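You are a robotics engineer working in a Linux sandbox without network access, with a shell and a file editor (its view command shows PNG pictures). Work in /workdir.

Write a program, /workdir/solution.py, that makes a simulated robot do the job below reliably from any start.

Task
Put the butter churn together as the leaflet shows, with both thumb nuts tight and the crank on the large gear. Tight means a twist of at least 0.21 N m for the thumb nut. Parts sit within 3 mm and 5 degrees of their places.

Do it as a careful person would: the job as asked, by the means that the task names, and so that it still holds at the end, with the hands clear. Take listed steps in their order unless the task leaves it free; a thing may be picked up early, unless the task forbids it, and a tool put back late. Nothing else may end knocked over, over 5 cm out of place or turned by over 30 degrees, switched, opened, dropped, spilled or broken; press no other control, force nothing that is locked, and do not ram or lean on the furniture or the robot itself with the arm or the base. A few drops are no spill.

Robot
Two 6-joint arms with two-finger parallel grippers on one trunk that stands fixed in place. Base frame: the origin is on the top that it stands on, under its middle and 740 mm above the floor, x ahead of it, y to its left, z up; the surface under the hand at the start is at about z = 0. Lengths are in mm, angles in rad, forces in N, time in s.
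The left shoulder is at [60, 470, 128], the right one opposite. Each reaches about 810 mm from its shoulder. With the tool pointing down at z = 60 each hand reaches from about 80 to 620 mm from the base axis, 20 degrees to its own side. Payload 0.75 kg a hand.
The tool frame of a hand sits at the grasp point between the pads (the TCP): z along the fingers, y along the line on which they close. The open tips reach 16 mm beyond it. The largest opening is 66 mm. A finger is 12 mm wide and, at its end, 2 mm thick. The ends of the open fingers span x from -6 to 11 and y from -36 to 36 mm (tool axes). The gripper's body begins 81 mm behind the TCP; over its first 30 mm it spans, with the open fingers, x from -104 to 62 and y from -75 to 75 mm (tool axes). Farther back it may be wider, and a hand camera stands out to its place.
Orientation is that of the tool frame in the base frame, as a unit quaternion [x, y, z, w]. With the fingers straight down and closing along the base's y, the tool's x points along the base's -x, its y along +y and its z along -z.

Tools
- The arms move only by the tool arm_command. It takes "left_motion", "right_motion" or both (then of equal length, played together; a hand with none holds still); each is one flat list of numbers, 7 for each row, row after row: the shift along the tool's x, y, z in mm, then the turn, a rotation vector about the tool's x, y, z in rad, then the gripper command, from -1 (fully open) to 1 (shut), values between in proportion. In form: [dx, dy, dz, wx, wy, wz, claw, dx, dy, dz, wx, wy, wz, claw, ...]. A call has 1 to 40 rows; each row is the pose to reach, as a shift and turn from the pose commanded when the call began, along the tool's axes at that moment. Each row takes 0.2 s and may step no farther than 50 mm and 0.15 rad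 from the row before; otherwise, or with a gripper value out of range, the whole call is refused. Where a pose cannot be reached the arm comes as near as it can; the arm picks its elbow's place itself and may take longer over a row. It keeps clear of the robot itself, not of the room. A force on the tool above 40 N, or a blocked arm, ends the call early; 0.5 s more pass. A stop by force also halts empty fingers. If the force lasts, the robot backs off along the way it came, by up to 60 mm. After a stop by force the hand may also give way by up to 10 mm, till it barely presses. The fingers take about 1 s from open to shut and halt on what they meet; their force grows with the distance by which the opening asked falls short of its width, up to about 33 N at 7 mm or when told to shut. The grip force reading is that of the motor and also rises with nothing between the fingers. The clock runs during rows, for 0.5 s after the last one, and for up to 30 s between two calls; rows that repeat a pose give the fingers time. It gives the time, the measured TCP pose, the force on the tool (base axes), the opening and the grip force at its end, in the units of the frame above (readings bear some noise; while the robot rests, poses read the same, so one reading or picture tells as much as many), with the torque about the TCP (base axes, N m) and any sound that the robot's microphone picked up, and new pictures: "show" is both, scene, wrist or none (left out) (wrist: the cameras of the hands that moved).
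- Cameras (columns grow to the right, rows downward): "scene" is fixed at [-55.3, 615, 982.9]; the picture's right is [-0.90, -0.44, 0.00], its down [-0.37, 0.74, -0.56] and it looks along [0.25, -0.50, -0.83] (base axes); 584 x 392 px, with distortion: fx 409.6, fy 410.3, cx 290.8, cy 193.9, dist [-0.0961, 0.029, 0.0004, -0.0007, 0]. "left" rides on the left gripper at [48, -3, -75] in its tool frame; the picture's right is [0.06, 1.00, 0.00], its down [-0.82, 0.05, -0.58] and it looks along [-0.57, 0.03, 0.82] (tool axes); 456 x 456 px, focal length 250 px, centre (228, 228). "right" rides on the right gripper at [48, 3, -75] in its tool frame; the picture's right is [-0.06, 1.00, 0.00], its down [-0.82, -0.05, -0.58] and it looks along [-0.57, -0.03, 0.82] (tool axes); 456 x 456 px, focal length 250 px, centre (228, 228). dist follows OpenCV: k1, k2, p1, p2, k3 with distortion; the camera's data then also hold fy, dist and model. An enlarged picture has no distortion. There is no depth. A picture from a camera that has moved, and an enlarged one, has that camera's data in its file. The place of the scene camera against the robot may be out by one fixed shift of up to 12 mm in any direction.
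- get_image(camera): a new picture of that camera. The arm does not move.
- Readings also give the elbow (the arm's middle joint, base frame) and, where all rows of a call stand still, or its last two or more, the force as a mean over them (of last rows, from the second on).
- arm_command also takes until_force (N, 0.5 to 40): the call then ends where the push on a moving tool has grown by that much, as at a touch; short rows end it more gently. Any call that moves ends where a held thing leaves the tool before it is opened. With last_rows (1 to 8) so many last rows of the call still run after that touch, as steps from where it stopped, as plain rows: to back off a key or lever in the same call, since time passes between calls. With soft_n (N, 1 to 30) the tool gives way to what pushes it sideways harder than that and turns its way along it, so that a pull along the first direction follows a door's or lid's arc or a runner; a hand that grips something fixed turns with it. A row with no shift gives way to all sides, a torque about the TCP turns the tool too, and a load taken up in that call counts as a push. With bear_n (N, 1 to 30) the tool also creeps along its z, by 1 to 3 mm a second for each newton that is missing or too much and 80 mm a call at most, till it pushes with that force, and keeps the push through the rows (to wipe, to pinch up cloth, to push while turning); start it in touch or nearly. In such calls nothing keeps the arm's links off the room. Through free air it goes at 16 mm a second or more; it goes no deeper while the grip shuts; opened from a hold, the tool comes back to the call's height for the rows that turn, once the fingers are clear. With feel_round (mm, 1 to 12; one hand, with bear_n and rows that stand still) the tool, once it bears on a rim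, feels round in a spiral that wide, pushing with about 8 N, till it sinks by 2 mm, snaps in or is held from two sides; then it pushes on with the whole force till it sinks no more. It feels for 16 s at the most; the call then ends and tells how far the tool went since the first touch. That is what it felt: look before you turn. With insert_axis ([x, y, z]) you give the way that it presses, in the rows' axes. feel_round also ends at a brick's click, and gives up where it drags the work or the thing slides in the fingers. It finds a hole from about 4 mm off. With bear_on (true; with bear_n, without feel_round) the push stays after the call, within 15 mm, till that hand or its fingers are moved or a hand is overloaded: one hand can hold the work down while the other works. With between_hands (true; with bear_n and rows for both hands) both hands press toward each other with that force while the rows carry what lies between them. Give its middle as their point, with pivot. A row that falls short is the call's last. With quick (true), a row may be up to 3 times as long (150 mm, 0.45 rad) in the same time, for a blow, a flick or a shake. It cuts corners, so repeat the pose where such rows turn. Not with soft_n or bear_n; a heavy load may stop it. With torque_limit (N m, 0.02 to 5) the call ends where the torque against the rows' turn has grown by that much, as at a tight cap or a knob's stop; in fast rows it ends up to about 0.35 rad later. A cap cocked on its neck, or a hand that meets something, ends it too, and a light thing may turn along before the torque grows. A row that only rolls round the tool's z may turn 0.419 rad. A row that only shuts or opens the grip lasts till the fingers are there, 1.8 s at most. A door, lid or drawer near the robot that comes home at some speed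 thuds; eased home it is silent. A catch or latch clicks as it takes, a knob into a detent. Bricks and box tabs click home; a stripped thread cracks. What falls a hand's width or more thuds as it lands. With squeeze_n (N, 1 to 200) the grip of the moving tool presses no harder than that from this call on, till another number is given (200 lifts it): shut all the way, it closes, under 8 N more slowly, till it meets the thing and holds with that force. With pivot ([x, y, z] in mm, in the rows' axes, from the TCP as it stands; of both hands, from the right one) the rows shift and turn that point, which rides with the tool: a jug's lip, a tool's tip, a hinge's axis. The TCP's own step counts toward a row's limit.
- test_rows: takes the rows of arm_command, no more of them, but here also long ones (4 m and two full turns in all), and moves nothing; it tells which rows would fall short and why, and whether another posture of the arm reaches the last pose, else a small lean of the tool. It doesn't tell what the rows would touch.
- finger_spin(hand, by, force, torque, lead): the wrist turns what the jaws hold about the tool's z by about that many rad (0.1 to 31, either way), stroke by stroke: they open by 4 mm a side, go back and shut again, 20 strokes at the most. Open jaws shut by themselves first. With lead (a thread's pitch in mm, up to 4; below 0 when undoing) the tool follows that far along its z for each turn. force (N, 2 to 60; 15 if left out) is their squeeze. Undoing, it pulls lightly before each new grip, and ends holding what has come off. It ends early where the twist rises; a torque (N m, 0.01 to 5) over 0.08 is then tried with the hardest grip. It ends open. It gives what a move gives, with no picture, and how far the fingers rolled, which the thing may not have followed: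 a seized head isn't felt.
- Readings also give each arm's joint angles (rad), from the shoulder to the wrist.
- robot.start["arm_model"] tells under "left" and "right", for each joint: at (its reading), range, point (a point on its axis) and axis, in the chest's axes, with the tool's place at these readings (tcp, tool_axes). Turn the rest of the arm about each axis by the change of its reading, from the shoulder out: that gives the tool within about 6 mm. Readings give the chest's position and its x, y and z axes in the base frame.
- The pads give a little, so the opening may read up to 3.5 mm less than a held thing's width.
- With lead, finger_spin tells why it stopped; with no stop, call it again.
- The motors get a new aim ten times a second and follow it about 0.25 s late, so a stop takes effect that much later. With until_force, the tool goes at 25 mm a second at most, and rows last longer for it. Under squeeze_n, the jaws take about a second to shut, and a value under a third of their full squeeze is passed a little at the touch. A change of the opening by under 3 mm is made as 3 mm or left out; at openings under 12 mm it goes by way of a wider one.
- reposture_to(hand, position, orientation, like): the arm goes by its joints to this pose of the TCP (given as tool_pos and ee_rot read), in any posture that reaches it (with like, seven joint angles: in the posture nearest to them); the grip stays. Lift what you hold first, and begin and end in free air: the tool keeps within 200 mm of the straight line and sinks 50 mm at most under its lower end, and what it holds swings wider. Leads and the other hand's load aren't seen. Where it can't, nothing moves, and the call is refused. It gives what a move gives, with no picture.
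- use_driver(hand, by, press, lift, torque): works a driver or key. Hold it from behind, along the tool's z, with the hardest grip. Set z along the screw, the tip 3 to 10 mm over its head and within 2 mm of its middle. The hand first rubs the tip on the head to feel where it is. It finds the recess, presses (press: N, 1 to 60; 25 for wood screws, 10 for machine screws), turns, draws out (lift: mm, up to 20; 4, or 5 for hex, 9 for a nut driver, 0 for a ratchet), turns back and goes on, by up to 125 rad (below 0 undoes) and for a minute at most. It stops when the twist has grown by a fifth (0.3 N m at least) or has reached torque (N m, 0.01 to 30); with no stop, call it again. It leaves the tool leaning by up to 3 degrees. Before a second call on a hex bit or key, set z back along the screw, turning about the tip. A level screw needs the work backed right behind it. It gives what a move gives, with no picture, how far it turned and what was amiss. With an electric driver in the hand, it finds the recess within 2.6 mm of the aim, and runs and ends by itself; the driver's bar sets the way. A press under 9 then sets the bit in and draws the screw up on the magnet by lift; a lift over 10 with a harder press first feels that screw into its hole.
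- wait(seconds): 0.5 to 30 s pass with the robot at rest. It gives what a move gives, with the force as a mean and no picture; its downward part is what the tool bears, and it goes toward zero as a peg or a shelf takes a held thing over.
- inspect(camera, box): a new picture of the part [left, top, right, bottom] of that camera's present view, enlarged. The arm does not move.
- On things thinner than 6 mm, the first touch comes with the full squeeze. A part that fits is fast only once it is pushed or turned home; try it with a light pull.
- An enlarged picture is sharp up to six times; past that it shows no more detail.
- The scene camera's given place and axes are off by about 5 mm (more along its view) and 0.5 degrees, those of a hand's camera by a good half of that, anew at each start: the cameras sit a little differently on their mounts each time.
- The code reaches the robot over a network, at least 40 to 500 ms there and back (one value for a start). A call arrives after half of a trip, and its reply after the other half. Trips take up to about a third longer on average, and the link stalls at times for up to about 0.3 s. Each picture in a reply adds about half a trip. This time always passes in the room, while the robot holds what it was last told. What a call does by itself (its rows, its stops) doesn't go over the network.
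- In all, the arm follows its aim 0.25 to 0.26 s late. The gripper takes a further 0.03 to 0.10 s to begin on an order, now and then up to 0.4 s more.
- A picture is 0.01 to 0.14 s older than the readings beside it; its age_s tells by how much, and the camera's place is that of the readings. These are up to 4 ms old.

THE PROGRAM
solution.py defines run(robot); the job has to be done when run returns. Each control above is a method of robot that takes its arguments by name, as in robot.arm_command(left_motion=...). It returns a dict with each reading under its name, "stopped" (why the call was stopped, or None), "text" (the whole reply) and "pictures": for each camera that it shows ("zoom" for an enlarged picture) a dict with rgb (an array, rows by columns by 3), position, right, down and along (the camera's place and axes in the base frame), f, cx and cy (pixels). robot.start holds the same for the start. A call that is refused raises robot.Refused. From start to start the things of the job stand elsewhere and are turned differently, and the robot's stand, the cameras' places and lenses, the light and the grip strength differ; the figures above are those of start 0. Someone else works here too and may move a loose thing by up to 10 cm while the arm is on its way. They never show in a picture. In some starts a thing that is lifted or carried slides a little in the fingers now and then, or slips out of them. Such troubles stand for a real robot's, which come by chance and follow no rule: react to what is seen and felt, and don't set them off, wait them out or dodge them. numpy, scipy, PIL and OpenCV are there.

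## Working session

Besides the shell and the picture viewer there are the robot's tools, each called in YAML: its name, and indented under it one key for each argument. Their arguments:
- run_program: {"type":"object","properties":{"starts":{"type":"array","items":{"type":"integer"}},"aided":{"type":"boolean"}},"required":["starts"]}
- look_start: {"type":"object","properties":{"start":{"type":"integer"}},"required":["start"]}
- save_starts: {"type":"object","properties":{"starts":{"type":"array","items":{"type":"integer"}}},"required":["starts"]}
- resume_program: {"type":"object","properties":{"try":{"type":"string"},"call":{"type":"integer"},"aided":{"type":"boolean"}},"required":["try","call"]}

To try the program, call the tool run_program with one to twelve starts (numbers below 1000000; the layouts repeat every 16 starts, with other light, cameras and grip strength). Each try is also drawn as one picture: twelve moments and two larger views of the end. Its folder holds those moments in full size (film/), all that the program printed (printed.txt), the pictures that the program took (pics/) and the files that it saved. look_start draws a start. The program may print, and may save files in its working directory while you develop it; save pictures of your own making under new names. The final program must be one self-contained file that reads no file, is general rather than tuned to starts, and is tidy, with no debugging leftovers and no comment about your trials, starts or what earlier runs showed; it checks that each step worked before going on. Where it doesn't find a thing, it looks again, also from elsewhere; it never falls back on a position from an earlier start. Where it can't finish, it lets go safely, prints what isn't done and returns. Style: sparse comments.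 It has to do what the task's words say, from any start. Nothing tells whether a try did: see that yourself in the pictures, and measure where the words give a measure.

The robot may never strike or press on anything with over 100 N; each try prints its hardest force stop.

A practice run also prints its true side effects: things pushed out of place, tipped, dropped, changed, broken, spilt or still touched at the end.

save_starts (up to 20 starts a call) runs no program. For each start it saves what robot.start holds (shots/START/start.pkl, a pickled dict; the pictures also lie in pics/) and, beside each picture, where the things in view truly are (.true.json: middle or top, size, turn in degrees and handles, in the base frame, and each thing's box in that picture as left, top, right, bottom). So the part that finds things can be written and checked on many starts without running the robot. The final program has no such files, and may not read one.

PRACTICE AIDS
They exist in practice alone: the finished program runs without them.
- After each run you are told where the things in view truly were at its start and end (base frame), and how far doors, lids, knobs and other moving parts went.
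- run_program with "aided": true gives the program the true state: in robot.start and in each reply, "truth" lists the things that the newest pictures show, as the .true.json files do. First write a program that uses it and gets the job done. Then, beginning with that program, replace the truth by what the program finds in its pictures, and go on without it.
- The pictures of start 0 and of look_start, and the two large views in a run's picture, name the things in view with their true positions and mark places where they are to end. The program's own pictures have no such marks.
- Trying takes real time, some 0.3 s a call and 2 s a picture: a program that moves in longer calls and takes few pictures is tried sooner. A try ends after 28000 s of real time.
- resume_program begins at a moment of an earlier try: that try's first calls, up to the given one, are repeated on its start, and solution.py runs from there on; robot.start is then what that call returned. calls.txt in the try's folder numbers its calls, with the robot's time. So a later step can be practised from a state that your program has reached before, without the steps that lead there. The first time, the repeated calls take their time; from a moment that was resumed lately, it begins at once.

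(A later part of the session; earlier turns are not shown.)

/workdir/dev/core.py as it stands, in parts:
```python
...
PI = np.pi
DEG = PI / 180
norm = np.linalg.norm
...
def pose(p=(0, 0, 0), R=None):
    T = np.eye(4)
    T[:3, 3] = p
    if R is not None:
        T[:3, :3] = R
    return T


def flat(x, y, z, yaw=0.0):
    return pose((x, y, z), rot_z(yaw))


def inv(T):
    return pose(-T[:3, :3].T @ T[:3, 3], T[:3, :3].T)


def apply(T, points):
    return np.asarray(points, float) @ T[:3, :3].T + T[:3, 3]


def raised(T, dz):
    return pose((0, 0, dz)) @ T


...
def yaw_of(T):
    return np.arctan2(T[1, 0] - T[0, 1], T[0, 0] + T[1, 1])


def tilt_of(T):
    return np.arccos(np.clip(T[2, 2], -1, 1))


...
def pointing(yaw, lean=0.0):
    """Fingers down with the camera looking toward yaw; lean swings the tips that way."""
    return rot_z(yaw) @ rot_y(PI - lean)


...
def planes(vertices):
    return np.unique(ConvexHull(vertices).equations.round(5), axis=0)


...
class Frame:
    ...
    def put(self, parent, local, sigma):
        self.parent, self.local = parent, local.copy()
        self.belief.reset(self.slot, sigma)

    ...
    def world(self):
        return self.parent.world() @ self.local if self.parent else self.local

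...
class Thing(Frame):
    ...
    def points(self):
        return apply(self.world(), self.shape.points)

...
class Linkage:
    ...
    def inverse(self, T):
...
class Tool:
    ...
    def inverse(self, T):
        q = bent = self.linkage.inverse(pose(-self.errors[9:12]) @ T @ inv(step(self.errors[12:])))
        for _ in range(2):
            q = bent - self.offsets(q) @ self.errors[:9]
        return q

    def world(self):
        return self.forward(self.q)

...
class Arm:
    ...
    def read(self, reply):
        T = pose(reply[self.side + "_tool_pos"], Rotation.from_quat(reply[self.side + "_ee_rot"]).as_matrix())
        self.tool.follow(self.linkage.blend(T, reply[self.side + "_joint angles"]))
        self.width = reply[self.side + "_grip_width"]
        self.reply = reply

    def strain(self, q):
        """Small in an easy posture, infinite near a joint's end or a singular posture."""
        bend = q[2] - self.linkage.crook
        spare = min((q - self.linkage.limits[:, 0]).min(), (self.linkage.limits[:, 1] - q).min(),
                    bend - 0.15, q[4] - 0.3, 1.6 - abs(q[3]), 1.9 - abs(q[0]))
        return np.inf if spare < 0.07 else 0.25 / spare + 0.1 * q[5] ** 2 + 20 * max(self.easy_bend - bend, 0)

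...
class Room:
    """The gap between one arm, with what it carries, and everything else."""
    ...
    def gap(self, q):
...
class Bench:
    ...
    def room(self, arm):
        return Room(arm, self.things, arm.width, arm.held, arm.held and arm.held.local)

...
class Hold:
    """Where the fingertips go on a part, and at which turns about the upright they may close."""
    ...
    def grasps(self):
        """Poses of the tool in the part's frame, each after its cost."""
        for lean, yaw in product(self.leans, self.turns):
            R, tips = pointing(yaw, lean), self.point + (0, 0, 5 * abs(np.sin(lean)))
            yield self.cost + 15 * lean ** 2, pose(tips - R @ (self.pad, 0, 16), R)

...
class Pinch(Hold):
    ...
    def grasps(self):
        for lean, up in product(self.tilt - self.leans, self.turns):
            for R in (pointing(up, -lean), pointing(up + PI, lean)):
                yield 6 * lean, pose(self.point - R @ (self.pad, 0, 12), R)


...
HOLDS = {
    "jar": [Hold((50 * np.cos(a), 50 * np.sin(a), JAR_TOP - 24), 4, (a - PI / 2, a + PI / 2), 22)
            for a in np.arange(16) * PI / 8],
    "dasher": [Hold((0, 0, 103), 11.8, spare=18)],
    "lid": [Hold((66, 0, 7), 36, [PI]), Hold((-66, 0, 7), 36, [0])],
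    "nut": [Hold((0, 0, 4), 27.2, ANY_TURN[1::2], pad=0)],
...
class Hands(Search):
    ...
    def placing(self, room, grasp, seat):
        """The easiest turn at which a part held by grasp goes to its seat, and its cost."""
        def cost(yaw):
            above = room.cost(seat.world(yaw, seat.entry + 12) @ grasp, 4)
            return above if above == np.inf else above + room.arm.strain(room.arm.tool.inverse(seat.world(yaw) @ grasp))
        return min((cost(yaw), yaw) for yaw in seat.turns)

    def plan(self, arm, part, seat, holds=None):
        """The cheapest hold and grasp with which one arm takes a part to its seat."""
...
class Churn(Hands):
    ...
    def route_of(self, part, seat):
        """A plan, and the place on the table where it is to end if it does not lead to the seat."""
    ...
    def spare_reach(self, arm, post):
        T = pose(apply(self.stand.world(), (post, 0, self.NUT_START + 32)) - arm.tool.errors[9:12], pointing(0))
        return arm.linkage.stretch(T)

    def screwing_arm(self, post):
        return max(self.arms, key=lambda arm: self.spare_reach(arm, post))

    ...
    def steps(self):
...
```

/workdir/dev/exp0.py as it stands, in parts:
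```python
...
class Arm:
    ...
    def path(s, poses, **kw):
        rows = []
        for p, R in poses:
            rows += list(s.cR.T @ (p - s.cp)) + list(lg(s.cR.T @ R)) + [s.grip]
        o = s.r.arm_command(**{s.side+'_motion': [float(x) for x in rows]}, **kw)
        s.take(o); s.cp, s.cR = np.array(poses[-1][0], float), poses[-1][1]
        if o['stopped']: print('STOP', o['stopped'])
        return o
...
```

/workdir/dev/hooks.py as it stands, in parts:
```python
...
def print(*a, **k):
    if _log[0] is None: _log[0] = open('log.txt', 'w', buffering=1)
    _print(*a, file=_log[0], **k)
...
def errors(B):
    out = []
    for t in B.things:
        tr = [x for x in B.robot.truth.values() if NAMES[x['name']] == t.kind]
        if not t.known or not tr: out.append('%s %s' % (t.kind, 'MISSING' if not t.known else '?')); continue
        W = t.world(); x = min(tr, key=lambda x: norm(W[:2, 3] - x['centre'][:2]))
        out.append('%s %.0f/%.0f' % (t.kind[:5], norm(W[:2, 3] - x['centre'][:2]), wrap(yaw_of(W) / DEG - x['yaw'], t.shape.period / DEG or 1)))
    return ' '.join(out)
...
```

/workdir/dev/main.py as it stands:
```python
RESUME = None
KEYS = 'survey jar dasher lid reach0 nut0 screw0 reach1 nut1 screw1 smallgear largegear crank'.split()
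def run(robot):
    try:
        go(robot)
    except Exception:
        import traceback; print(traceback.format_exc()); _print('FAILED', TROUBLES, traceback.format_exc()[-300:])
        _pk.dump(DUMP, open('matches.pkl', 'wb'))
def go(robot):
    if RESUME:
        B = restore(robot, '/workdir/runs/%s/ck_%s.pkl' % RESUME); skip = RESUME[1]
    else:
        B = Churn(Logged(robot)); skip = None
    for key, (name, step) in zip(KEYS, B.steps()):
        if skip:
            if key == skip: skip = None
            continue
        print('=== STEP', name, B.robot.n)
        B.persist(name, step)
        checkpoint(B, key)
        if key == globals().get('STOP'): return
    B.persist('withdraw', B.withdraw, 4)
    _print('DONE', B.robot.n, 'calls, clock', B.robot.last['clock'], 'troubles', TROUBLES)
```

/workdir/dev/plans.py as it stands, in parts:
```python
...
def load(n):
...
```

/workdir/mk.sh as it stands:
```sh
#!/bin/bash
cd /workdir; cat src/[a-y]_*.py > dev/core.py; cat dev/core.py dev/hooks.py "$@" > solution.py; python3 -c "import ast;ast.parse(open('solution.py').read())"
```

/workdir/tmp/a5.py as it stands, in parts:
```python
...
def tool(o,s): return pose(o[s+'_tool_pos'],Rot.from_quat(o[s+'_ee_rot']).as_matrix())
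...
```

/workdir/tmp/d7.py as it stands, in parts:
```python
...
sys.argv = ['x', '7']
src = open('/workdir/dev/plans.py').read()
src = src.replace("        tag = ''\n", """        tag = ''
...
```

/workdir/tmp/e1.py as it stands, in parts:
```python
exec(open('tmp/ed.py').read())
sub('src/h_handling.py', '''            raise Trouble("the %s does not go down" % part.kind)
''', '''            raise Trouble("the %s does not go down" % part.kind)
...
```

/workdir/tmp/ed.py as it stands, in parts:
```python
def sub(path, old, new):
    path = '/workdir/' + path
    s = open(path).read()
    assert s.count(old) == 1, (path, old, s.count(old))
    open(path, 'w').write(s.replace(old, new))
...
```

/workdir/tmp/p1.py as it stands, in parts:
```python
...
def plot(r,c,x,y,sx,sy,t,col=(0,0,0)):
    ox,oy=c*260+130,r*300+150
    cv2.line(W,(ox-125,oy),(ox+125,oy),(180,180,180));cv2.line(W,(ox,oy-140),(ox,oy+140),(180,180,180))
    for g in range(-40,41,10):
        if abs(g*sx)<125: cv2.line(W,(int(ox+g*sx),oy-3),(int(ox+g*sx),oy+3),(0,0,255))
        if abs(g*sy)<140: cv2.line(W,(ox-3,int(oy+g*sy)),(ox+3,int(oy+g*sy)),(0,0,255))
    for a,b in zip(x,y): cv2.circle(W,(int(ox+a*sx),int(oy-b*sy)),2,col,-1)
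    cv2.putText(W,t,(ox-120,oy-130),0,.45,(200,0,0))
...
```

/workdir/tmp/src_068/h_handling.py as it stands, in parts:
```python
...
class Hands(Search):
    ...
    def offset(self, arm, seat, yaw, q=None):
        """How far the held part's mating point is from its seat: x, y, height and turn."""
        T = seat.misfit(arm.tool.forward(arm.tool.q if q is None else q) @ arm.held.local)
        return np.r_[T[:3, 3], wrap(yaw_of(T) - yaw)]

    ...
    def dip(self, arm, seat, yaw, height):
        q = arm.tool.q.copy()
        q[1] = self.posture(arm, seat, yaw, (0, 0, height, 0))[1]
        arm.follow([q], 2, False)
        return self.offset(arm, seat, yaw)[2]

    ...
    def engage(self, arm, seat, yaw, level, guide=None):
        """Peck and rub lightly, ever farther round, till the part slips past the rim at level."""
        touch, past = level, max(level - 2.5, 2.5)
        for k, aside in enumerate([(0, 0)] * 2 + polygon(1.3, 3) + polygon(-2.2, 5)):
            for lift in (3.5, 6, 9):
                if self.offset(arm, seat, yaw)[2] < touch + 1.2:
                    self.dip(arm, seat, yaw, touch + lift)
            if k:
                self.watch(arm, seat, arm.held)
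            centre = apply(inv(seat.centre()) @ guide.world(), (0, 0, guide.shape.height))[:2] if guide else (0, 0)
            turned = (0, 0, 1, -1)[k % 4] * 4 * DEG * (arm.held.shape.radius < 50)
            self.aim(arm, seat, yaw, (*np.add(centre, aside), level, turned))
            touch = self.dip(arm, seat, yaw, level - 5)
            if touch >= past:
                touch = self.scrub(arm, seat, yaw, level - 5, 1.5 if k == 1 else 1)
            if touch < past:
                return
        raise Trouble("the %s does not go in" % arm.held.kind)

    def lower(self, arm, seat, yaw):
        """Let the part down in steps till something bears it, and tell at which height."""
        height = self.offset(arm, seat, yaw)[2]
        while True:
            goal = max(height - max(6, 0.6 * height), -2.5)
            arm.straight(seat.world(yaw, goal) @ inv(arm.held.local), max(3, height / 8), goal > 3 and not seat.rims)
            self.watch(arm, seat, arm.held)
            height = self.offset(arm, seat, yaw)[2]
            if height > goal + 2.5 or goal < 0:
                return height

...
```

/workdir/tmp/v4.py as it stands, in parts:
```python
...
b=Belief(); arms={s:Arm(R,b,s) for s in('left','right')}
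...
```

View /workdir/tmp/v.png

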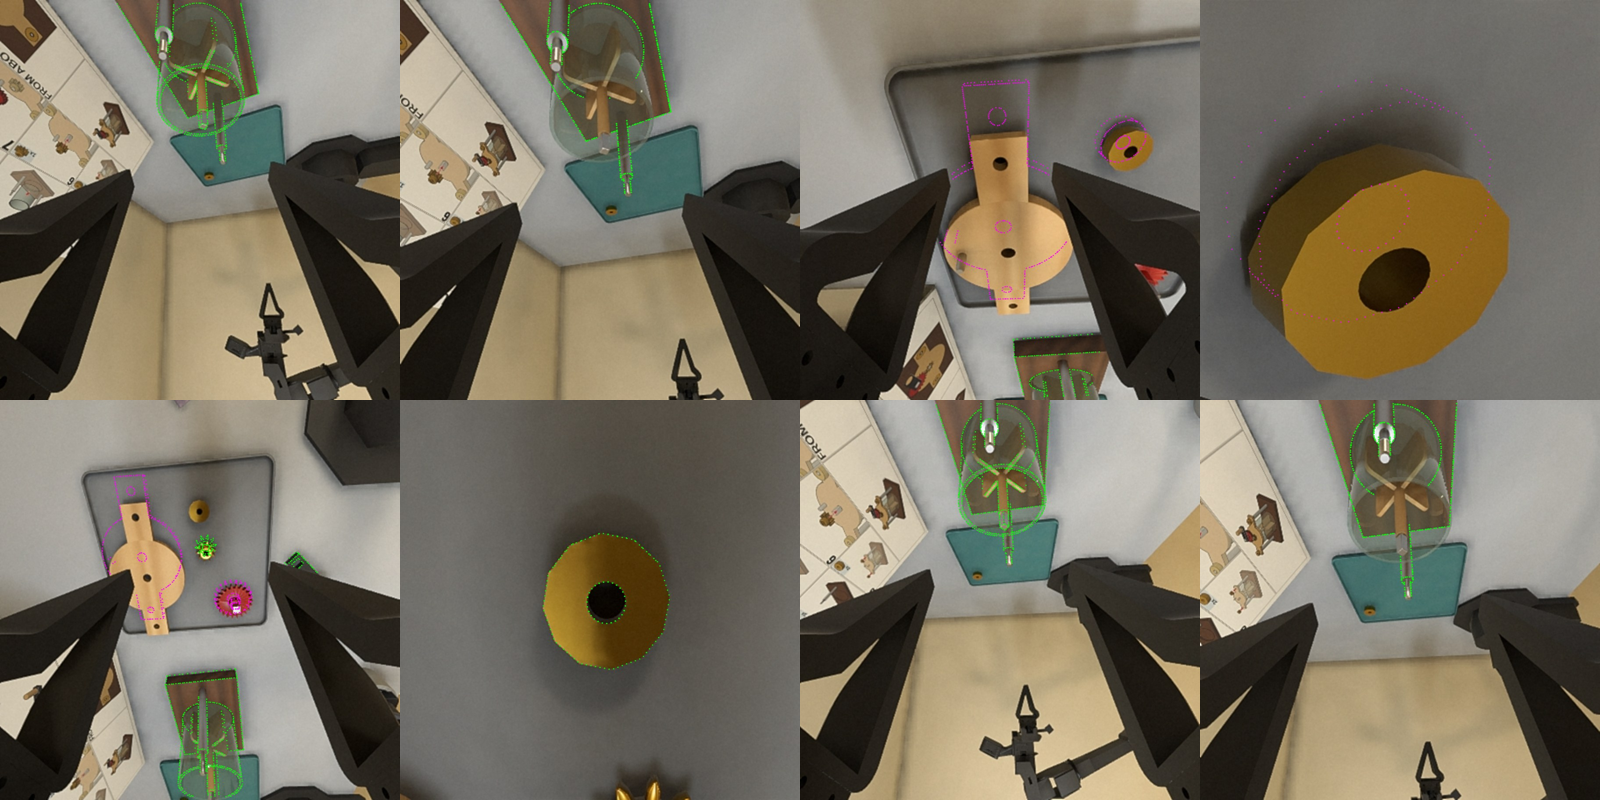

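```bash
cd /workdir; python3 - <<'E'
import sys; sys.path.insert(0,'tmp')
from ed import *
sub('src/h_handling.py','''                if self.offset(arm, seat, yaw)[2] < touch + 1.2:
                    self.dip(arm, seat, yaw, touch + lift)
''','''                height = self.offset(arm, seat, yaw)[2]
                if k and height < past:
                    return
                if height < touch + 1.2:
                    self.dip(arm, seat, yaw, touch + lift)
''')
E
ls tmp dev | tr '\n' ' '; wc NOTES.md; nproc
```

```text
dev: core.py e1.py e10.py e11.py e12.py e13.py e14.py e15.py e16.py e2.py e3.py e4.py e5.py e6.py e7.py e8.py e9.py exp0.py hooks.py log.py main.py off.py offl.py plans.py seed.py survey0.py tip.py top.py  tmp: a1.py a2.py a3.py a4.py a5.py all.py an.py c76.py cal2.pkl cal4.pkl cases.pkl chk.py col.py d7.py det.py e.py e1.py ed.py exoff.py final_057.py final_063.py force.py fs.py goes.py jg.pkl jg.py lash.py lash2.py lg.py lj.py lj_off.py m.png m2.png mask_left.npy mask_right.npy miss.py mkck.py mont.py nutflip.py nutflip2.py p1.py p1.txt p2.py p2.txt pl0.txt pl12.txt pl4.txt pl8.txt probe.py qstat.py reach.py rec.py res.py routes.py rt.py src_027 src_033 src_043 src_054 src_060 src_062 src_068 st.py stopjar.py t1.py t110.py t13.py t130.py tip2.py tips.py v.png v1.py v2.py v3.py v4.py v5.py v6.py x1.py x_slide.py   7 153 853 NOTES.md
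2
```

```bash
cd /workdir; cat dev/plans.py; cat dev/offl.py | head -40; head -20 tmp/pl0.txt
```

```text
import sys, json, pickle, time, types
exec(open('/workdir/dev/core.py').read())
NAMES={'churn stand':'stand','churn jar':'jar','churn dasher':'dasher','churn lid':'lid','small gear':'small gear','large gear':'large gear','churn crank':'crank','thumb nut':'nut','grey prep tray':'tray','teal prep tray':'tray'}
def load(n):
    start = pickle.load(open('/workdir/shots/%d/start.pkl' % n, 'rb'))
    B = Churn(types.SimpleNamespace(start=start))
    truth = {}
    for cam in ('scene', 'left', 'right'):
        for m in (n % 16, n % 16 + 16):
            for t in json.load(open('/workdir/shots/%d/pics/000_%s.true.json' % (m, cam)))['things']:
                if t['name'] in NAMES: truth.setdefault((t['name'], round(t['centre'][1] / 40) if t['name'] == 'thumb nut' else 0), t)
    for t in truth.values():
        th = next((x for x in B.things if x.kind == NAMES[t['name']] and not x.known), None)
        if th is None: continue
        z = 4 if th.kind not in ('stand', 'tray') and t['foot_top_z'][0] > 2 else 0
        c = np.array(t['centre'][:2])
        th.put(None, flat(*c, z, t['yaw'] * DEG), np.zeros(6)); th.known = True
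    return B
if __name__ == '__main__':
  for n in map(int, sys.argv[1:]):
    B = load(n); out = []
    miss = [t.kind for t in B.things if not t.known]
    for t in B.things:
        if not t.known: t.put(None, flat(100, 900, 0), np.zeros(6)); t.known = True
    t0 = time.process_time()
    def fit(part, seat_of):
        seat = seat_of()
        tag = ''
        try:
            (cost, hold, grasp, arm), rest = B.route_of(part, seat)
            if rest:
                yaw = B.placing(Room(arm, B.things, hold.opening, part, inv(grasp)), grasp, rest)[1]
                part.put(None, rest.world(yaw), np.zeros(6)); tag = 'RELAY(%s %d,%d c%.0f)' % (arm.side[0], *rest.spot[:2, 3], cost)
                (cost, hold, grasp, arm), rest = B.route_of(part, seat)
                if rest: tag += 'AGAIN'
        except Trouble: cost = np.inf
        if cost == np.inf: out.append('%s %s FAIL' % (part.kind, tag)); yaw = seat.turns[0]
        else:
            yaw = B.placing(Room(arm, B.things, hold.opening, part, inv(grasp)), grasp, seat)[1]
            lean = 180 - tilt_of(grasp) / DEG
            out.append('%s%s %s %.0f%s' % (part.kind[:3], tag, arm.side[0], cost, ' L%.0f' % lean if lean > 1 else ''))
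        part.put(B.stand, inv(B.stand.world()) @ seat.world(yaw), np.zeros(6)); part.fitted = True
        return True
    def draw_near(k):
        post = B.posts[k]
        arm = B.screwing_arm(post); spare = B.spare_reach(arm, post); out.append('[%s %.0f]' % (arm.side[0], spare))
        if spare <= 7:
            way = (arm.linkage.shoulder - apply(B.stand.world(), (post, 0, 0))) * (1, 1, 0)
            out.append('drag %.0f' % B.plan(arm, B.stand, None, [Hold((post, 0, B.NUT_DOWN + 4), 8, spare=18)])[0])
            B.stand.local = pose(way / norm(way) * min(1.1 * (14 - spare), 30)) @ B.stand.local
        return True
    B.fit = fit; B.draw_near = draw_near; B.screw = lambda k: B.nuts[k].put(B.stand, flat(B.posts[k], 0, B.NUT_DOWN), np.zeros(6))
    for name, step_ in B.steps():
        if name != 'find the parts': step_()
    print(n, 'stand %d,%d' % tuple(B.stand.world()[:2, 3]), miss, '| '.join(out), 't%.0f' % (time.process_time() - t0), flush=True)
import sys, glob, json, pickle, types
src = open('/workdir/dev/core.py').read() + open('/workdir/dev/hooks.py').read().replace("def print(*a, **k):", "def _unused(*a, **k):")
exec(src)
def picture(path):
    d = json.load(open(path[:-4] + '.json')); d['rgb'] = cv2.imread(path)[..., ::-1].copy(); return d
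def pics(run):
    out = {}
    for p in sorted(glob.glob('/workdir/runs/%s/pics/*.png' % run)):
        if 'scene' not in p:
            out[int(cv2.imread(p).sum())] = p
    return out
def ck(run, name):
    _module(); B, n = pickle.load(open('/workdir/runs/%s/ck_%s.pkl' % (run, name), 'rb'))
    for t in B.things: t.shape = SHAPES[t.kind]
    return B
def draw(view, T, edges, scale=2, col=(0, 255, 0), im=None):
    if im is None: im = cv2.resize(view.rgb, None, fx=scale, fy=scale, interpolation=cv2.INTER_CUBIC)
    for u in view.pixels(apply(T, edges[:, :3])):
        cv2.circle(im, (int((u[0] + .5) * scale * 16 - 8), int((u[1] + .5) * scale * 16 - 8)), 14, col, -1, cv2.LINE_AA, 4)
    return im
def save(ims, cols):
    while len(ims) % cols: ims.append(ims[0] * 0)
    cv2.imwrite('/workdir/tmp/m.png', np.vstack([np.hstack(ims[i:i + cols]) for i in range(0, len(ims), cols)])[..., ::-1])
0 stand 296,36 [] jar l 2| das l 3 L12| lid r 4| [l 62]| nut r 4| [l 3]| drag 3| nut l 4 L12| sma r 5 L12| lar r 6 L24| cra r 9 L24 t3
1 stand 262,250 [] jar l 2| das l 3| lid l 6 L24| [l 150]| nutRELAY(r 170,30 c3) l 3| [l 262]| nut l 3| sma l 6 L24| lar l 3| craRELAY(r 140,30 c4) l 7 L12 t11
2 stand 313,7 [] jar l 2| das l 4 L12| lid r 3| [r 73]| nut r 4| [l 6]| drag 3| nut l 8 L24| sma r 5 L12| lar r 3| cra r 7 L12 t3
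3 stand 299,58 [] jar l 2| das l 3| lid r 4| [r 37]| nut r 3| [l 129]| nut l 3| sma r 7 L24| lar r 6 L24| cra r 10 L24 t16
4 stand 335,-64 [] jar l 3| dasRELAY(l 170,-30 c3) r 4 L12| lid r 3| [r -3]| drag 3| nut r 4 L12| [r 80]| nut l 4 L12| sma r 4| lar r 3| cra r 6 L12 t9
5 stand 311,-128 [] jar l 6 L24| dasRELAY(l 200,30 c2) r 3| lid r 4| [r 88]| nut r 3| [r 116]| nut l 6 L24| sma r 3| lar r 3| cra r 15 L36 t11
6 stand 283,36 [] jar l 2| das l 3| lid r 5 L12| [r 17]| nut r 4| [l 123]| nut l 3| sma r 5 L12| lar r 6 L24| cra r 8 L24 t4
7 stand 293,128 ['nut'] jar l 2| das l 3| lidRELAY(r 230,-30 c3) l 4| [l 69]| nutRELAY(r 170,0 c3) l 4| [l 156]| nut l 4| smaRELAY(r 170,0 c4) l 4| lar r 6 L24| craRELAY(r 170,0 c3) l 6 t16
```

```bash
cd /workdir; ./mk.sh dev/main.py; cat > dev/synth.py <<'E'
import sys
src = open('/workdir/dev/plans.py').read().split("if __name__")[0]
exec(src)
def overlap(a, b, m):
    pa, pb = a.points()[:, :2], b.points()[:, :2]
    s = max((pa @ planes(pb)[:, :2].T + planes(pb)[:, 2]).min(0).max(), (pb @ planes(pa)[:, :2].T + planes(pa)[:, 2]).min(0).max())
    return s < m
def make(seed):
    rng = np.random.default_rng(seed)
    B = load(seed % 16)
    for t in B.things:
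        if not t.known: t.put(None, flat(330, 480, 4) if t.kind == 'nut' else flat(100, 900, 0), np.zeros(6)); t.known = True
    g = pose((rng.uniform(-20, 20), rng.uniform(-30, 30), 0))
    for t in B.things: t.local = g @ t.local
    for t in B.things[:9]:
        old = t.local
        for _ in range(30):
            j = 30 if t.kind == 'stand' else 25
            t.local = flat(*(old[:2, 3] + rng.uniform(-j, j, 2)), old[2, 3], rng.uniform(-PI, PI) if t.kind != 'lid' else yaw_of(old) + rng.choice([0, PI]) + rng.normal(0, .2))
            if t.local[0, 3] < (425 if t.kind == 'stand' else 485) and not any(overlap(t, o, 12) for o in B.things if o is not t and (o.kind != 'tray' or t.kind == 'stand')): break
        else: t.local = old
    for a in B.arms:
        a.tool.errors[:6] = rng.normal(0, 1.3 * DEG, 6)
        x, y, _ = a.linkage.shoulder
        a.tool.q = a.tool.inverse(pose((x + 200, y, 330), pointing(0)))
    return B
def simulate(seed):
    B = make(seed); out = []; t0 = time.process_time(); s0 = B.stand.world().copy()
    def route(arm, T, tag):
        goal = arm.tool.inverse(T)
        try: B.room(arm).route(goal)
        except Trouble: out.append('NOROUTE-' + tag)
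        arm.tool.q = goal
    def carry(arm, part, hold, grasp, seat):
        arm.width = hold.opening
        route(arm, raised(part.world() @ grasp, 50), 'to' + part.kind)
        yaw = B.placing(Room(arm, B.things, hold.opening, part, inv(grasp)), grasp, seat)[1]
        arm.tool.q = arm.tool.inverse(raised(part.world() @ grasp, 30))
        part.put(arm.tool, inv(grasp), np.zeros(6)); arm.held = part; arm.width = hold.width
        route(arm, seat.world(yaw, seat.entry + 15) @ grasp, 'with' + part.kind)
        arm.held = None; arm.width = hold.opening
        arm.tool.q = arm.tool.inverse(seat.world(yaw, 45 + seat.entry / 2) @ grasp)
        return yaw
    def fit(part, seat_of):
        seat = seat_of(); tag = ''
        try:
            for _ in range(4):
                (cost, hold, grasp, arm), rest = B.route_of(part, seat)
                if not rest: break
                part.put(None, rest.world(carry(arm, part, hold, grasp, rest)), np.zeros(6)); tag += '*' + arm.side[0]
            else: cost = np.inf
        except Trouble: cost = np.inf
        if cost == np.inf: out.append('%s%s FAIL@%d,%d' % (part.kind, tag, *part.world()[:2, 3])); yaw = seat.turns[0]
        else:
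            yaw = carry(arm, part, hold, grasp, seat)
            lean = 180 - tilt_of(grasp) / DEG
            out.append('%s%s %s%.0f%s' % (part.kind[:3], tag, arm.side[0], cost, ' L%.0f' % lean if lean > 1 else ''))
        part.put(B.stand, inv(B.stand.world()) @ seat.world(yaw), np.zeros(6)); part.fitted = True
        return True
    def draw_near(k):
        post = B.posts[k]
        for _ in range(6):
            arm = B.screwing_arm(post); spare = B.spare_reach(arm, post)
            if spare > 7: return True
            way = (arm.linkage.shoulder - apply(B.stand.world(), (post, 0, 0))) * (1, 1, 0)
            c = B.plan(arm, B.stand, None, [Hold((post, 0, B.NUT_DOWN + 4), 8, spare=18)])[0]
            out.append('drag(%.0f)%s' % (spare, 'FAIL' if c == np.inf else ''))
            x, y, _ = way / norm(way) * min(1.1 * (14 - spare), 24) @ B.stand.world()[:3, :3]
            B.stand.local = B.stand.local @ flat(post + x, y, 0, np.sign(post) * y / 160) @ flat(-post, 0, 0)
        return True
    B.fit = fit; B.draw_near = draw_near; B.screw = lambda k: B.nuts[k].put(B.stand, flat(B.posts[k], 0, B.NUT_DOWN), np.zeros(6))
    for name, step_ in B.steps():
        if name != 'find the parts': step_()
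    d = inv(s0) @ B.stand.world()
    print(seed, 'stand %d,%d,%d moved %.0f/%.0f' % (*s0[:2, 3], yaw_of(s0) / DEG, norm(d[:2, 3]), yaw_of(d) / DEG), '| '.join(out), 't%.0f' % (time.process_time() - t0), flush=True)
if __name__ == '__main__':
    for seed in range(int(sys.argv[1]), int(sys.argv[2])): simulate(seed)
E
export OMP_NUM_THREADS=1 OPENBLAS_NUM_THREADS=1; (timeout 560 python3 dev/synth.py 0 32 > tmp/sy0.txt 2>&1 &); timeout 560 python3 dev/synth.py 32 64 > tmp/sy1.txt 2>&1; cat tmp/sy0.txt tmp/sy1.txt | cut -c1-200
```

```text
0 stand 334,19,82 moved 0/0 jar l2| das l4 L12| lid r3| nut r4| nut l3| sma r5 L12| lar r4 L12| cra r8 L12 t8
1 stand 241,303,-67 moved 0/0 jar l2| das l3| lid l4 L12| nut*r l3| nut l4| sma l4 L12| lar l3| cra*r l6 L12 t21
2 stand 328,-36,36 moved 17/12 jar l3| das l6 L24| lid r3| nut r3| drag(-18)| drag(4)| nut*l l5| sma r4| lar r4 L12| cra r7 L12 t16
3 stand 300,47,-146 moved 0/0 jar l2| das l4| lid r3| nut r3| nut l4 L12| sma r7 L12| lar r4 L12| cra r7 L12 t9
4 stand 358,-32,-117 moved 7/4 jar l3| das l6 L24| lid r3| nut r3| drag(4)| nut l4| sma r4 L12| lar r4 L12| cra*r r7 L12 t12
5 stand 324,-122,-160 moved 0/0 jar l6 L24| das*l r3| lid r3| nut r3| nut*l r4| sma r3| lar r3| cra r8 L24 t23
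6 stand 276,19,175 moved 11/4 jar l2| das l4 L12| lid r4| drag(0)| nut r5 L12| nut l4 L12| sma r4 L12| lar r5 L12| cra r6 L12 t9
7 stand 314,135,-71 moved 0/0 jar l2| das l3| lid*r l3| nut r6 L24| nut l3| sma*r l3| lar l6 L24| cra*r l5 t19
8 stand 390,-16,133 moved 9/-7 jar l3| das l7 L24| lid FAIL@417,-313| drag(-3)| nut r4 L12| nut l3| sma r5 L12| lar r3| cra*r r6 t16
9 stand 378,32,77 moved 0/0 jar l2| das l6 L24| lid r4 L12| nut r3| nut l3| sma r7 L24| lar r6 L24| cra r9 L12 t10
10 stand 412,-29,123 moved 5/-4 jar l4 L12| das*l r6 L24| lid r7 L24| drag(4)| nut r4 L12| nut l4 L12| sma r4 L12| lar r6 L24| cra r9 L24 t23
11 stand 406,-41,-126 moved 35/21 jar l4 L12| das*l r5 L24| lid r3| nut r3| drag(-43)| drag(-21)| drag(1)| nut l4| sma r5 L12| lar r6 L24| cra r12 L24 t21
12 stand 315,48,-54 moved 6/-4 jar l2| das l3 L12| lid r7 L12| drag(4)| nut r4 L12| nut l3| sma r7 L24| lar r6 L24| cra r9 L24 t15
13 stand 329,-10,-152 moved 12/8 jar l2| das l6 L24| lid r3| nut r3| drag(-11)| nut l4 L12| sma r4 L12| lar r4 L12| cra*r l6 L12 t28
14 stand 365,86,50 moved 0/0 jar l2| das l3 L12| lid r5 L12| nut r4 L12| nut l3| sma*r l3| lar*r l3| cra*r l5 t30
15 stand 331,-50,25 moved 37/-7 jar l3| das l6 L24| lid r4| nut r3| drag(-24)| drag(-2)| nut l6 L24| sma r3| lar r3| cra r8 L12 t9
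16 stand 277,45,127 moved 0/0 jar l2| das l3| lid r4 L12| nut r4| nut l3| sma r6 L12| lar r4 L12| cra r7 L12 t8
17 stand 279,221,-102 moved 0/0 jar l2| das l3| lid*r l4| nut*r l3| nut l3| sma l7 L24| lar l4| cra*r l7 L12 t25
18 stand 301,-11,169 moved 9/-5 jar l2| das l5 L12| lid r4| drag(-1)| nut r4 L12| nut l3| sma r4| lar r3| cra r6 t7
19 stand 282,57,-68 moved 0/0 jar l2| das l3| lid r4 L12| nut r3| nut l3| sma r7 L24| lar r6 L24| cra*r r14 L24 t20
20 stand 316,-51,-32 moved 0/0 jar l3| das l6 L24| lid r4| nut r3| nut l3| sma r3| lar r3| cra r10 L24 t11
21 stand 332,-92,-104 moved 13/1 jar l5 L12| das*l r3| lid r3| nut r3| drag(2)| nut l4 L12| sma r3| lar r4| cra*r r5 t23
22 stand 252,27,-14 moved 0/0 jar l2| das l3| lid r5| nut r4 L12| nut l5 L12| sma r4 L12| lar r3| cra*r r8 L12 t15
23 stand 278,113,55 moved 0/0 jar l2| das l3| lid r5 L12| nut r4 L12| nut l3| sma r10 L24| lar l6 L24| cra*r l7 L12 t42
24 stand 405,-68,23 moved 66/-11 jar l6 L24| das*l r4 L12| lid r3| nut r3| drag(-54)| drag(-32)| drag(-10)| nut*l r5 L12| sma r3| lar r3| cra*r r6 L12 t37
25 stand 327,-8,-179 moved 32/-14 jar l2| das l6 L24| lid r4| nut r3| drag(-30)| drag(-8)| nut l6 L24| sma r4| lar r3| cra r15 L36 t11
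26 stand 389,-26,112 moved 0/0 jar l3| das l9 L36| lid r4| nut r3| nut l4 L12| sma r4 L12| lar r6 L24| cra r9 L24 t11
27 stand 400,-34,155 moved 24/-15 jar l3 L12| das*l r6 L24| lid r7 L12| drag(-27)| drag(-5)| nut r4| nut l3| sma r4 L12| lar r5 L12| cra r12 L24 t21
28 stand 374,36,-161 moved 20/11 jar l2| das l4 L12| lid r4 L12| nut r4 L12| drag(-18)| drag(4)| nut l4| sma r7 L24| lar r5 L12| cra r9 L12 t10
29 stand 279,-31,-133 moved 0/0 jar l2| das l6 L24| lid r3| nut r3| nut l4 L12| sma r3| lar r3| cra r5 t10
30 stand 304,74,101 moved 0/0 jar l2| das l3| lid r4 L12| nut r4| nut l3| sma r7 L24| lar r5 L12| cra r9 L24 t8
32 stand 318,59,61 moved 0/0 jar l2| das l3| lid r4| nut r3| nut l8 L24| sma r7 L24| lar r6 L24| cra r9 L24 t12
33 stand 284,239,31 moved 0/0 jar l2| das l3| lid l4 L12| nut l7 L24| nut l3| sma l6 L24| lar l3| cra*r l7 t11
34 stand 283,31,-5 moved 8/3 jar l2| das l3 L12| lid r4| drag(4)| nut r6 L24| nut FAIL@475,424| sma r5 L12| lar r3| cra r7 L12 t21
35 stand 318,82,-145 moved 0/0 jar l2| das l3| lid r4 L12| nut r4 L12| nut l3| sma r8 L24| lar r10 L36| cra r11 L24 t34
36 stand 358,-62,65 moved 22/10 jar l4 L12| das*l r3 L12| lid r3| nut r3| drag(-15)| drag(7)| nut l4| sma r4| lar r4 L12| cra r11 L24 t18
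37 stand 316,-89,-156 moved 0/0 jar l4 L12| das*l r3| lid r3| nut r3| nut l7 L24| sma r3| lar r3| cra r11 L24 t19
38 stand 295,29,155 moved 12/-8 jar l2| das l3 L12| lid*r l5| drag(-11)| nut r4 L12| nut l3| sma r4 L12| lar r3| cra r4 t31
39 stand 271,118,28 moved 0/0 jar l2| das l3| lid r7 L24| nut r4 L12| nut l3| sma*r l5 L12| lar l6 L24| cra*r l9 L24 t29
40 stand 423,-37,-139 moved 46/31 jar l5 L12| das*l r6 L24| lid r3| nut r4| drag(-68)| drag(-46)| drag(-24)| drag(-3)| nut l4 L12| sma r7 L24| lar r6 L24| cra*r r9 L24 t24
41 stand 353,64,125 moved 27/-15 jar l2| das l3 L12| lid*r l3| drag(-28)| drag(-6)| nut r4| nut l3| sma r6 L24| lar r4 L12| cra*r l6 L12 t14
42 stand 404,-29,-46 moved 10/-7 jar l3 L12| das*l r6 L24| lid FAIL@464,-288| drag(-5)| nut r4 L12| nut l4 L12| sma r4 L12| lar r6 L24| cra*r l10 L24 t31
43 stand 392,-20,31 moved 33/25 jar l3| das l8 L24| lid r3| nut r3| drag(-49)| drag(-27)| drag(-6)| nut l4 L12| sma r5 L12| lar r5 L12| cra r14 L24 t12
44 stand 350,6,-58 moved 0/0 jar l2| das l6 L24| lid r5 L12| nut r4| nut l3| sma r5 L12| lar r6 L24| cra*r l7 L12 t14
45 stand 314,2,3 moved 25/13 jar l2| das l4 L12| lid r3| nut r4| drag(-23)| drag(-1)| nut l4 L12| sma r4 L12| lar r5 L12| cra r6 L12 t9
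46 stand 342,54,156 moved 39/8 jar l2| das l3 L12| lid*r l4| drag(-25)| drag(-4)| nut r7 L24| nut l3| sma r7 L24| lar*r l3| cra*r l8 L12 t28
47 stand 340,-50,168 moved 6/-3 jar l3| das l7 L24| lid r3| drag(5)| nut r4 L12| nut l4 L12| sma r3| lar r3| cra r6 t9
48 stand 300,44,54 moved 0/0 jar l2| das l3 L12| lid r3| nut r3| nut l3| sma r5 L12| lar r6 L12| cra r9 L12 t17
49 stand 250,263,56 moved 0/0 jar l2| das l3| lid l4 L12| nut*r l3| nut l4 L12| sma l6 L12| lar l3| cra*r l7 L12 t21
50 stand 333,48,-94 moved 0/0 jar l2| das l3 L12| lid r4 L12| nut r3| nut l3| sma r7 L24| lar r5 L12| cra r9 L24 t8
51 stand 301,29,103 moved 0/0 jar l2| das l3 L12| lid r3| nut r3| nut l4 L12| sma r5 L12| lar r4 L12| cra r7 L12 t10
52 stand 353,-76,18 moved 21/-4 jar l4 L12| das*l r3 L12| lid r3| nut r3| drag(-13)| nut*l r5 L12| sma r3| lar r3| cra r7 t28
53 stand 281,-88,-142 moved 0/0 jar l3 L12| das*l r3| lid r3| nut r3| nut l6 L12| sma r3| lar r3| cra r7 t18
54 stand 246,41,-148 moved 0/0 jar l2| das l3| lid r3| nut r3| nut l3| sma r5 L12| lar r3| cra*r r8 L12 t21
55 stand 289,134,-2 moved 0/0 jar l2| das l3| lid*r l4| nut*r l4| nut l3| sma*r l3| lar l7 L24| cra*r l6 t29
56 stand 401,-85,-50 moved 0/0 jar l6 L24| das*l r3 L12| lid r4| nut r5| nut l5 L12| sma r4| lar r4 L12| cra r5 L12 t17
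57 stand 385,17,-38 moved 23/-17 jar l3| das l6 L24| lid*r l3| drag(-34)| drag(-13)| nut r4 L12| nut l3| sma r6 L12| lar r4| cra r7 L12 t12
58 stand 409,25,12 moved 42/23 jar l3| das l6 L24| lid r5 L12| nut r4 L12| drag(-54)| drag(-32)| drag(-11)| nut l4 L12| sma r7 L24| lar r6 L24| cra r9 L24 t10
59 stand 395,0,-112 moved 0/0 jar l3| das l6 L24| lid r4| nut r3| nut l4 L12| sma r7 L24| lar r6 L24| cra r10 L24 t12
```

```bash
cd /workdir; cat > tmp/sy2.py <<'E'
exec(open('/workdir/dev/synth.py').read().split("if __name__")[0])
import matplotlib; matplotlib.use('Agg'); import matplotlib.pyplot as plt
fig, ax = plt.subplots(1, 3, figsize=(15, 8))
for a, (seed, k) in zip(ax, ((8, 1), (42, 1), (34, None))):
    B = make(seed)
    for t in B.things:
        p = t.points(); a.plot(-p[:, 1], p[:, 0], '.', ms=1)
    a.set_aspect('equal'); a.set_title(str(seed))
    part = B.things[k] if k else max(B.nuts, key=lambda n: n.world()[1, 3])
    arm = B.arms[int(part.world()[1, 3] < 0)]
    print(seed, part.kind, part.world()[:3, 3], yaw_of(part.world()) / DEG, 'free plan', B.plan(arm, part, None)[0])
    for hold in HOLDS[part.kind]:
        room = Room(arm, B.things, hold.opening); rows = []
        for c, g in hold.grasps():
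            T = part.world() @ g; q = arm.tool.inverse(T); q2 = arm.tool.inverse(raised(T, 50))
            rows.append((round(180 - tilt_of(g) / DEG), round(arm.strain(q), 1), round(room.gap(q), 1), round(arm.strain(q2), 1), round(room.gap(q2), 1), round(q[5], 2)))
        print([tuple(map(float, r)) for r in rows[:8]])
plt.tight_layout(); plt.savefig('/workdir/tmp/v.png', dpi=80)
E
python3 tmp/sy2.py
```

```text
Traceback (most recent call last):
  File "/workdir/tmp/sy2.py", line 1, in <module>
    exec(open('/workdir/dev/synth.py').read().split("if __name__")[0])
    ~~~~^^^^^^^^^^^^^^^^^^^^^^^^^^^^^^^^^^^^^^^^^^^^^^^^^^^^^^^^^^^^^^
  File "<string>", line 2
    src = open('/workdir/dev/plans.py').read().split("
                                                     ^
SyntaxError: unterminated string literal (detected at line 2)
```

```bash
cd /workdir; sed -i '1s/.*/exec(open("\/workdir\/dev\/synth.py").read().rsplit("if __name__", 1)[0])/' tmp/sy2.py; python3 tmp/sy2.py 2>&1 | tail -20
```

```text
Traceback (most recent call last):
  File "/workdir/tmp/sy2.py", line 2, in <module>
    import matplotlib; matplotlib.use('Agg'); import matplotlib.pyplot as plt
    ^^^^^^^^^^^^^^^^^
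ModuleNotFoundError: No module named 'matplotlib'
```

```bash
cd /workdir; python3 - <<'E'
s=open('tmp/sy2.py').read()
s=s.replace("import matplotlib; matplotlib.use('Agg'); import matplotlib.pyplot as plt\n","").replace("fig, ax = plt.subplots(1, 3, figsize=(15, 8))","ax=[np.full((330,700,3),255,np.uint8) for _ in range(3)]")
s=s.replace("p = t.points(); a.plot(-p[:, 1], p[:, 0], '.', ms=1)","p = t.points(); a[(320-p[:,0]/2).astype(int).clip(0,329),(370-p[:,1]/2).astype(int).clip(0,699)]=0").replace("    a.set_aspect('equal'); a.set_title(str(seed))\n","")
s=s.replace("plt.tight_layout(); plt.savefig('/workdir/tmp/v.png', dpi=80)","cv2.imwrite('/workdir/tmp/v.png',np.vstack(ax))")
open('tmp/sy2.py','w').write(s)
E
python3 tmp/sy2.py 2>&1 | tail -20
```

```text
8 lid [ 417.63313139 -313.86929574    4.        ] -79.03533832959167 free plan 2.073938765996742
[(0.0, 0.6, 5.6, 0.6, 40.0, -1.54), (12.0, 0.7, 6.5, 0.6, 40.0, -1.8), (12.0, 0.5, 3.8, 0.5, 40.0, -1.28), (24.0, 0.8, 6.6, 0.7, 40.0, -2.04), (24.0, 0.4, 1.9, 0.4, 40.0, -1.07), (36.0, 0.8, 6.5, 0.7, 39.6, -2.23)]
[(0.0, 0.7, 5.5, 0.7, 40.0, 1.92), (12.0, 0.8, 6.6, 0.7, 40.0, 2.12), (12.0, 0.7, 4.0, 0.6, 40.0, 1.66), (24.0, 0.9, 6.4, 0.8, 34.3, 2.26), (24.0, 0.6, 2.2, 0.6, 40.0, 1.37), (36.0, 1.0, -12.9, 0.9, 0.3, 2.35)]
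42 lid [ 464.29649138 -288.47403761    4.        ] -83.64273756120413 free plan 2.754382305928525
[(0.0, 0.6, 3.7, 0.5, 40.0, -1.41), (12.0, 0.6, 3.5, 0.6, 39.9, -1.64), (12.0, 0.5, 3.8, 0.4, 40.0, -1.2), (24.0, 0.7, 3.2, 0.6, 30.5, -1.88), (24.0, 0.4, 1.9, 0.4, 40.0, -1.03), (36.0, 0.8, -2.3, 0.7, 20.2, -2.08)]
[(0.0, 0.8, 5.5, 0.7, 40.0, 2.01), (12.0, 0.9, 6.6, 0.8, 23.6, 2.16), (12.0, 0.7, 4.0, 0.6, 40.0, 1.8), (24.0, 1.0, -12.8, 0.9, 2.3, 2.26), (24.0, 0.6, 2.2, 0.6, 31.8, 1.54), (36.0, 1.1, -38.8, 1.0, -23.4, 2.31)]
34 nut [475.1362167  424.87764177   4.        ] -138.04211422194697 free plan inf
[(0.0, 0.8, -35.7, 0.7, -13.2, 2.04), (0.0, 0.6, -17.2, 0.5, 5.3, 1.52), (0.0, 0.5, -53.1, 0.4, -30.6, 1.0), (0.0, 0.4, -67.1, 0.3, -44.6, 0.47), (0.0, 0.4, -46.9, 0.3, -24.4, -0.05), (0.0, 0.4, -65.8, 0.3, -43.3, -0.57), (0.0, 0.5, -58.6, 0.4, -36.1, -1.1), (0.0, 0.6, -19.5, 0.6, 3.0, -1.62)]
```

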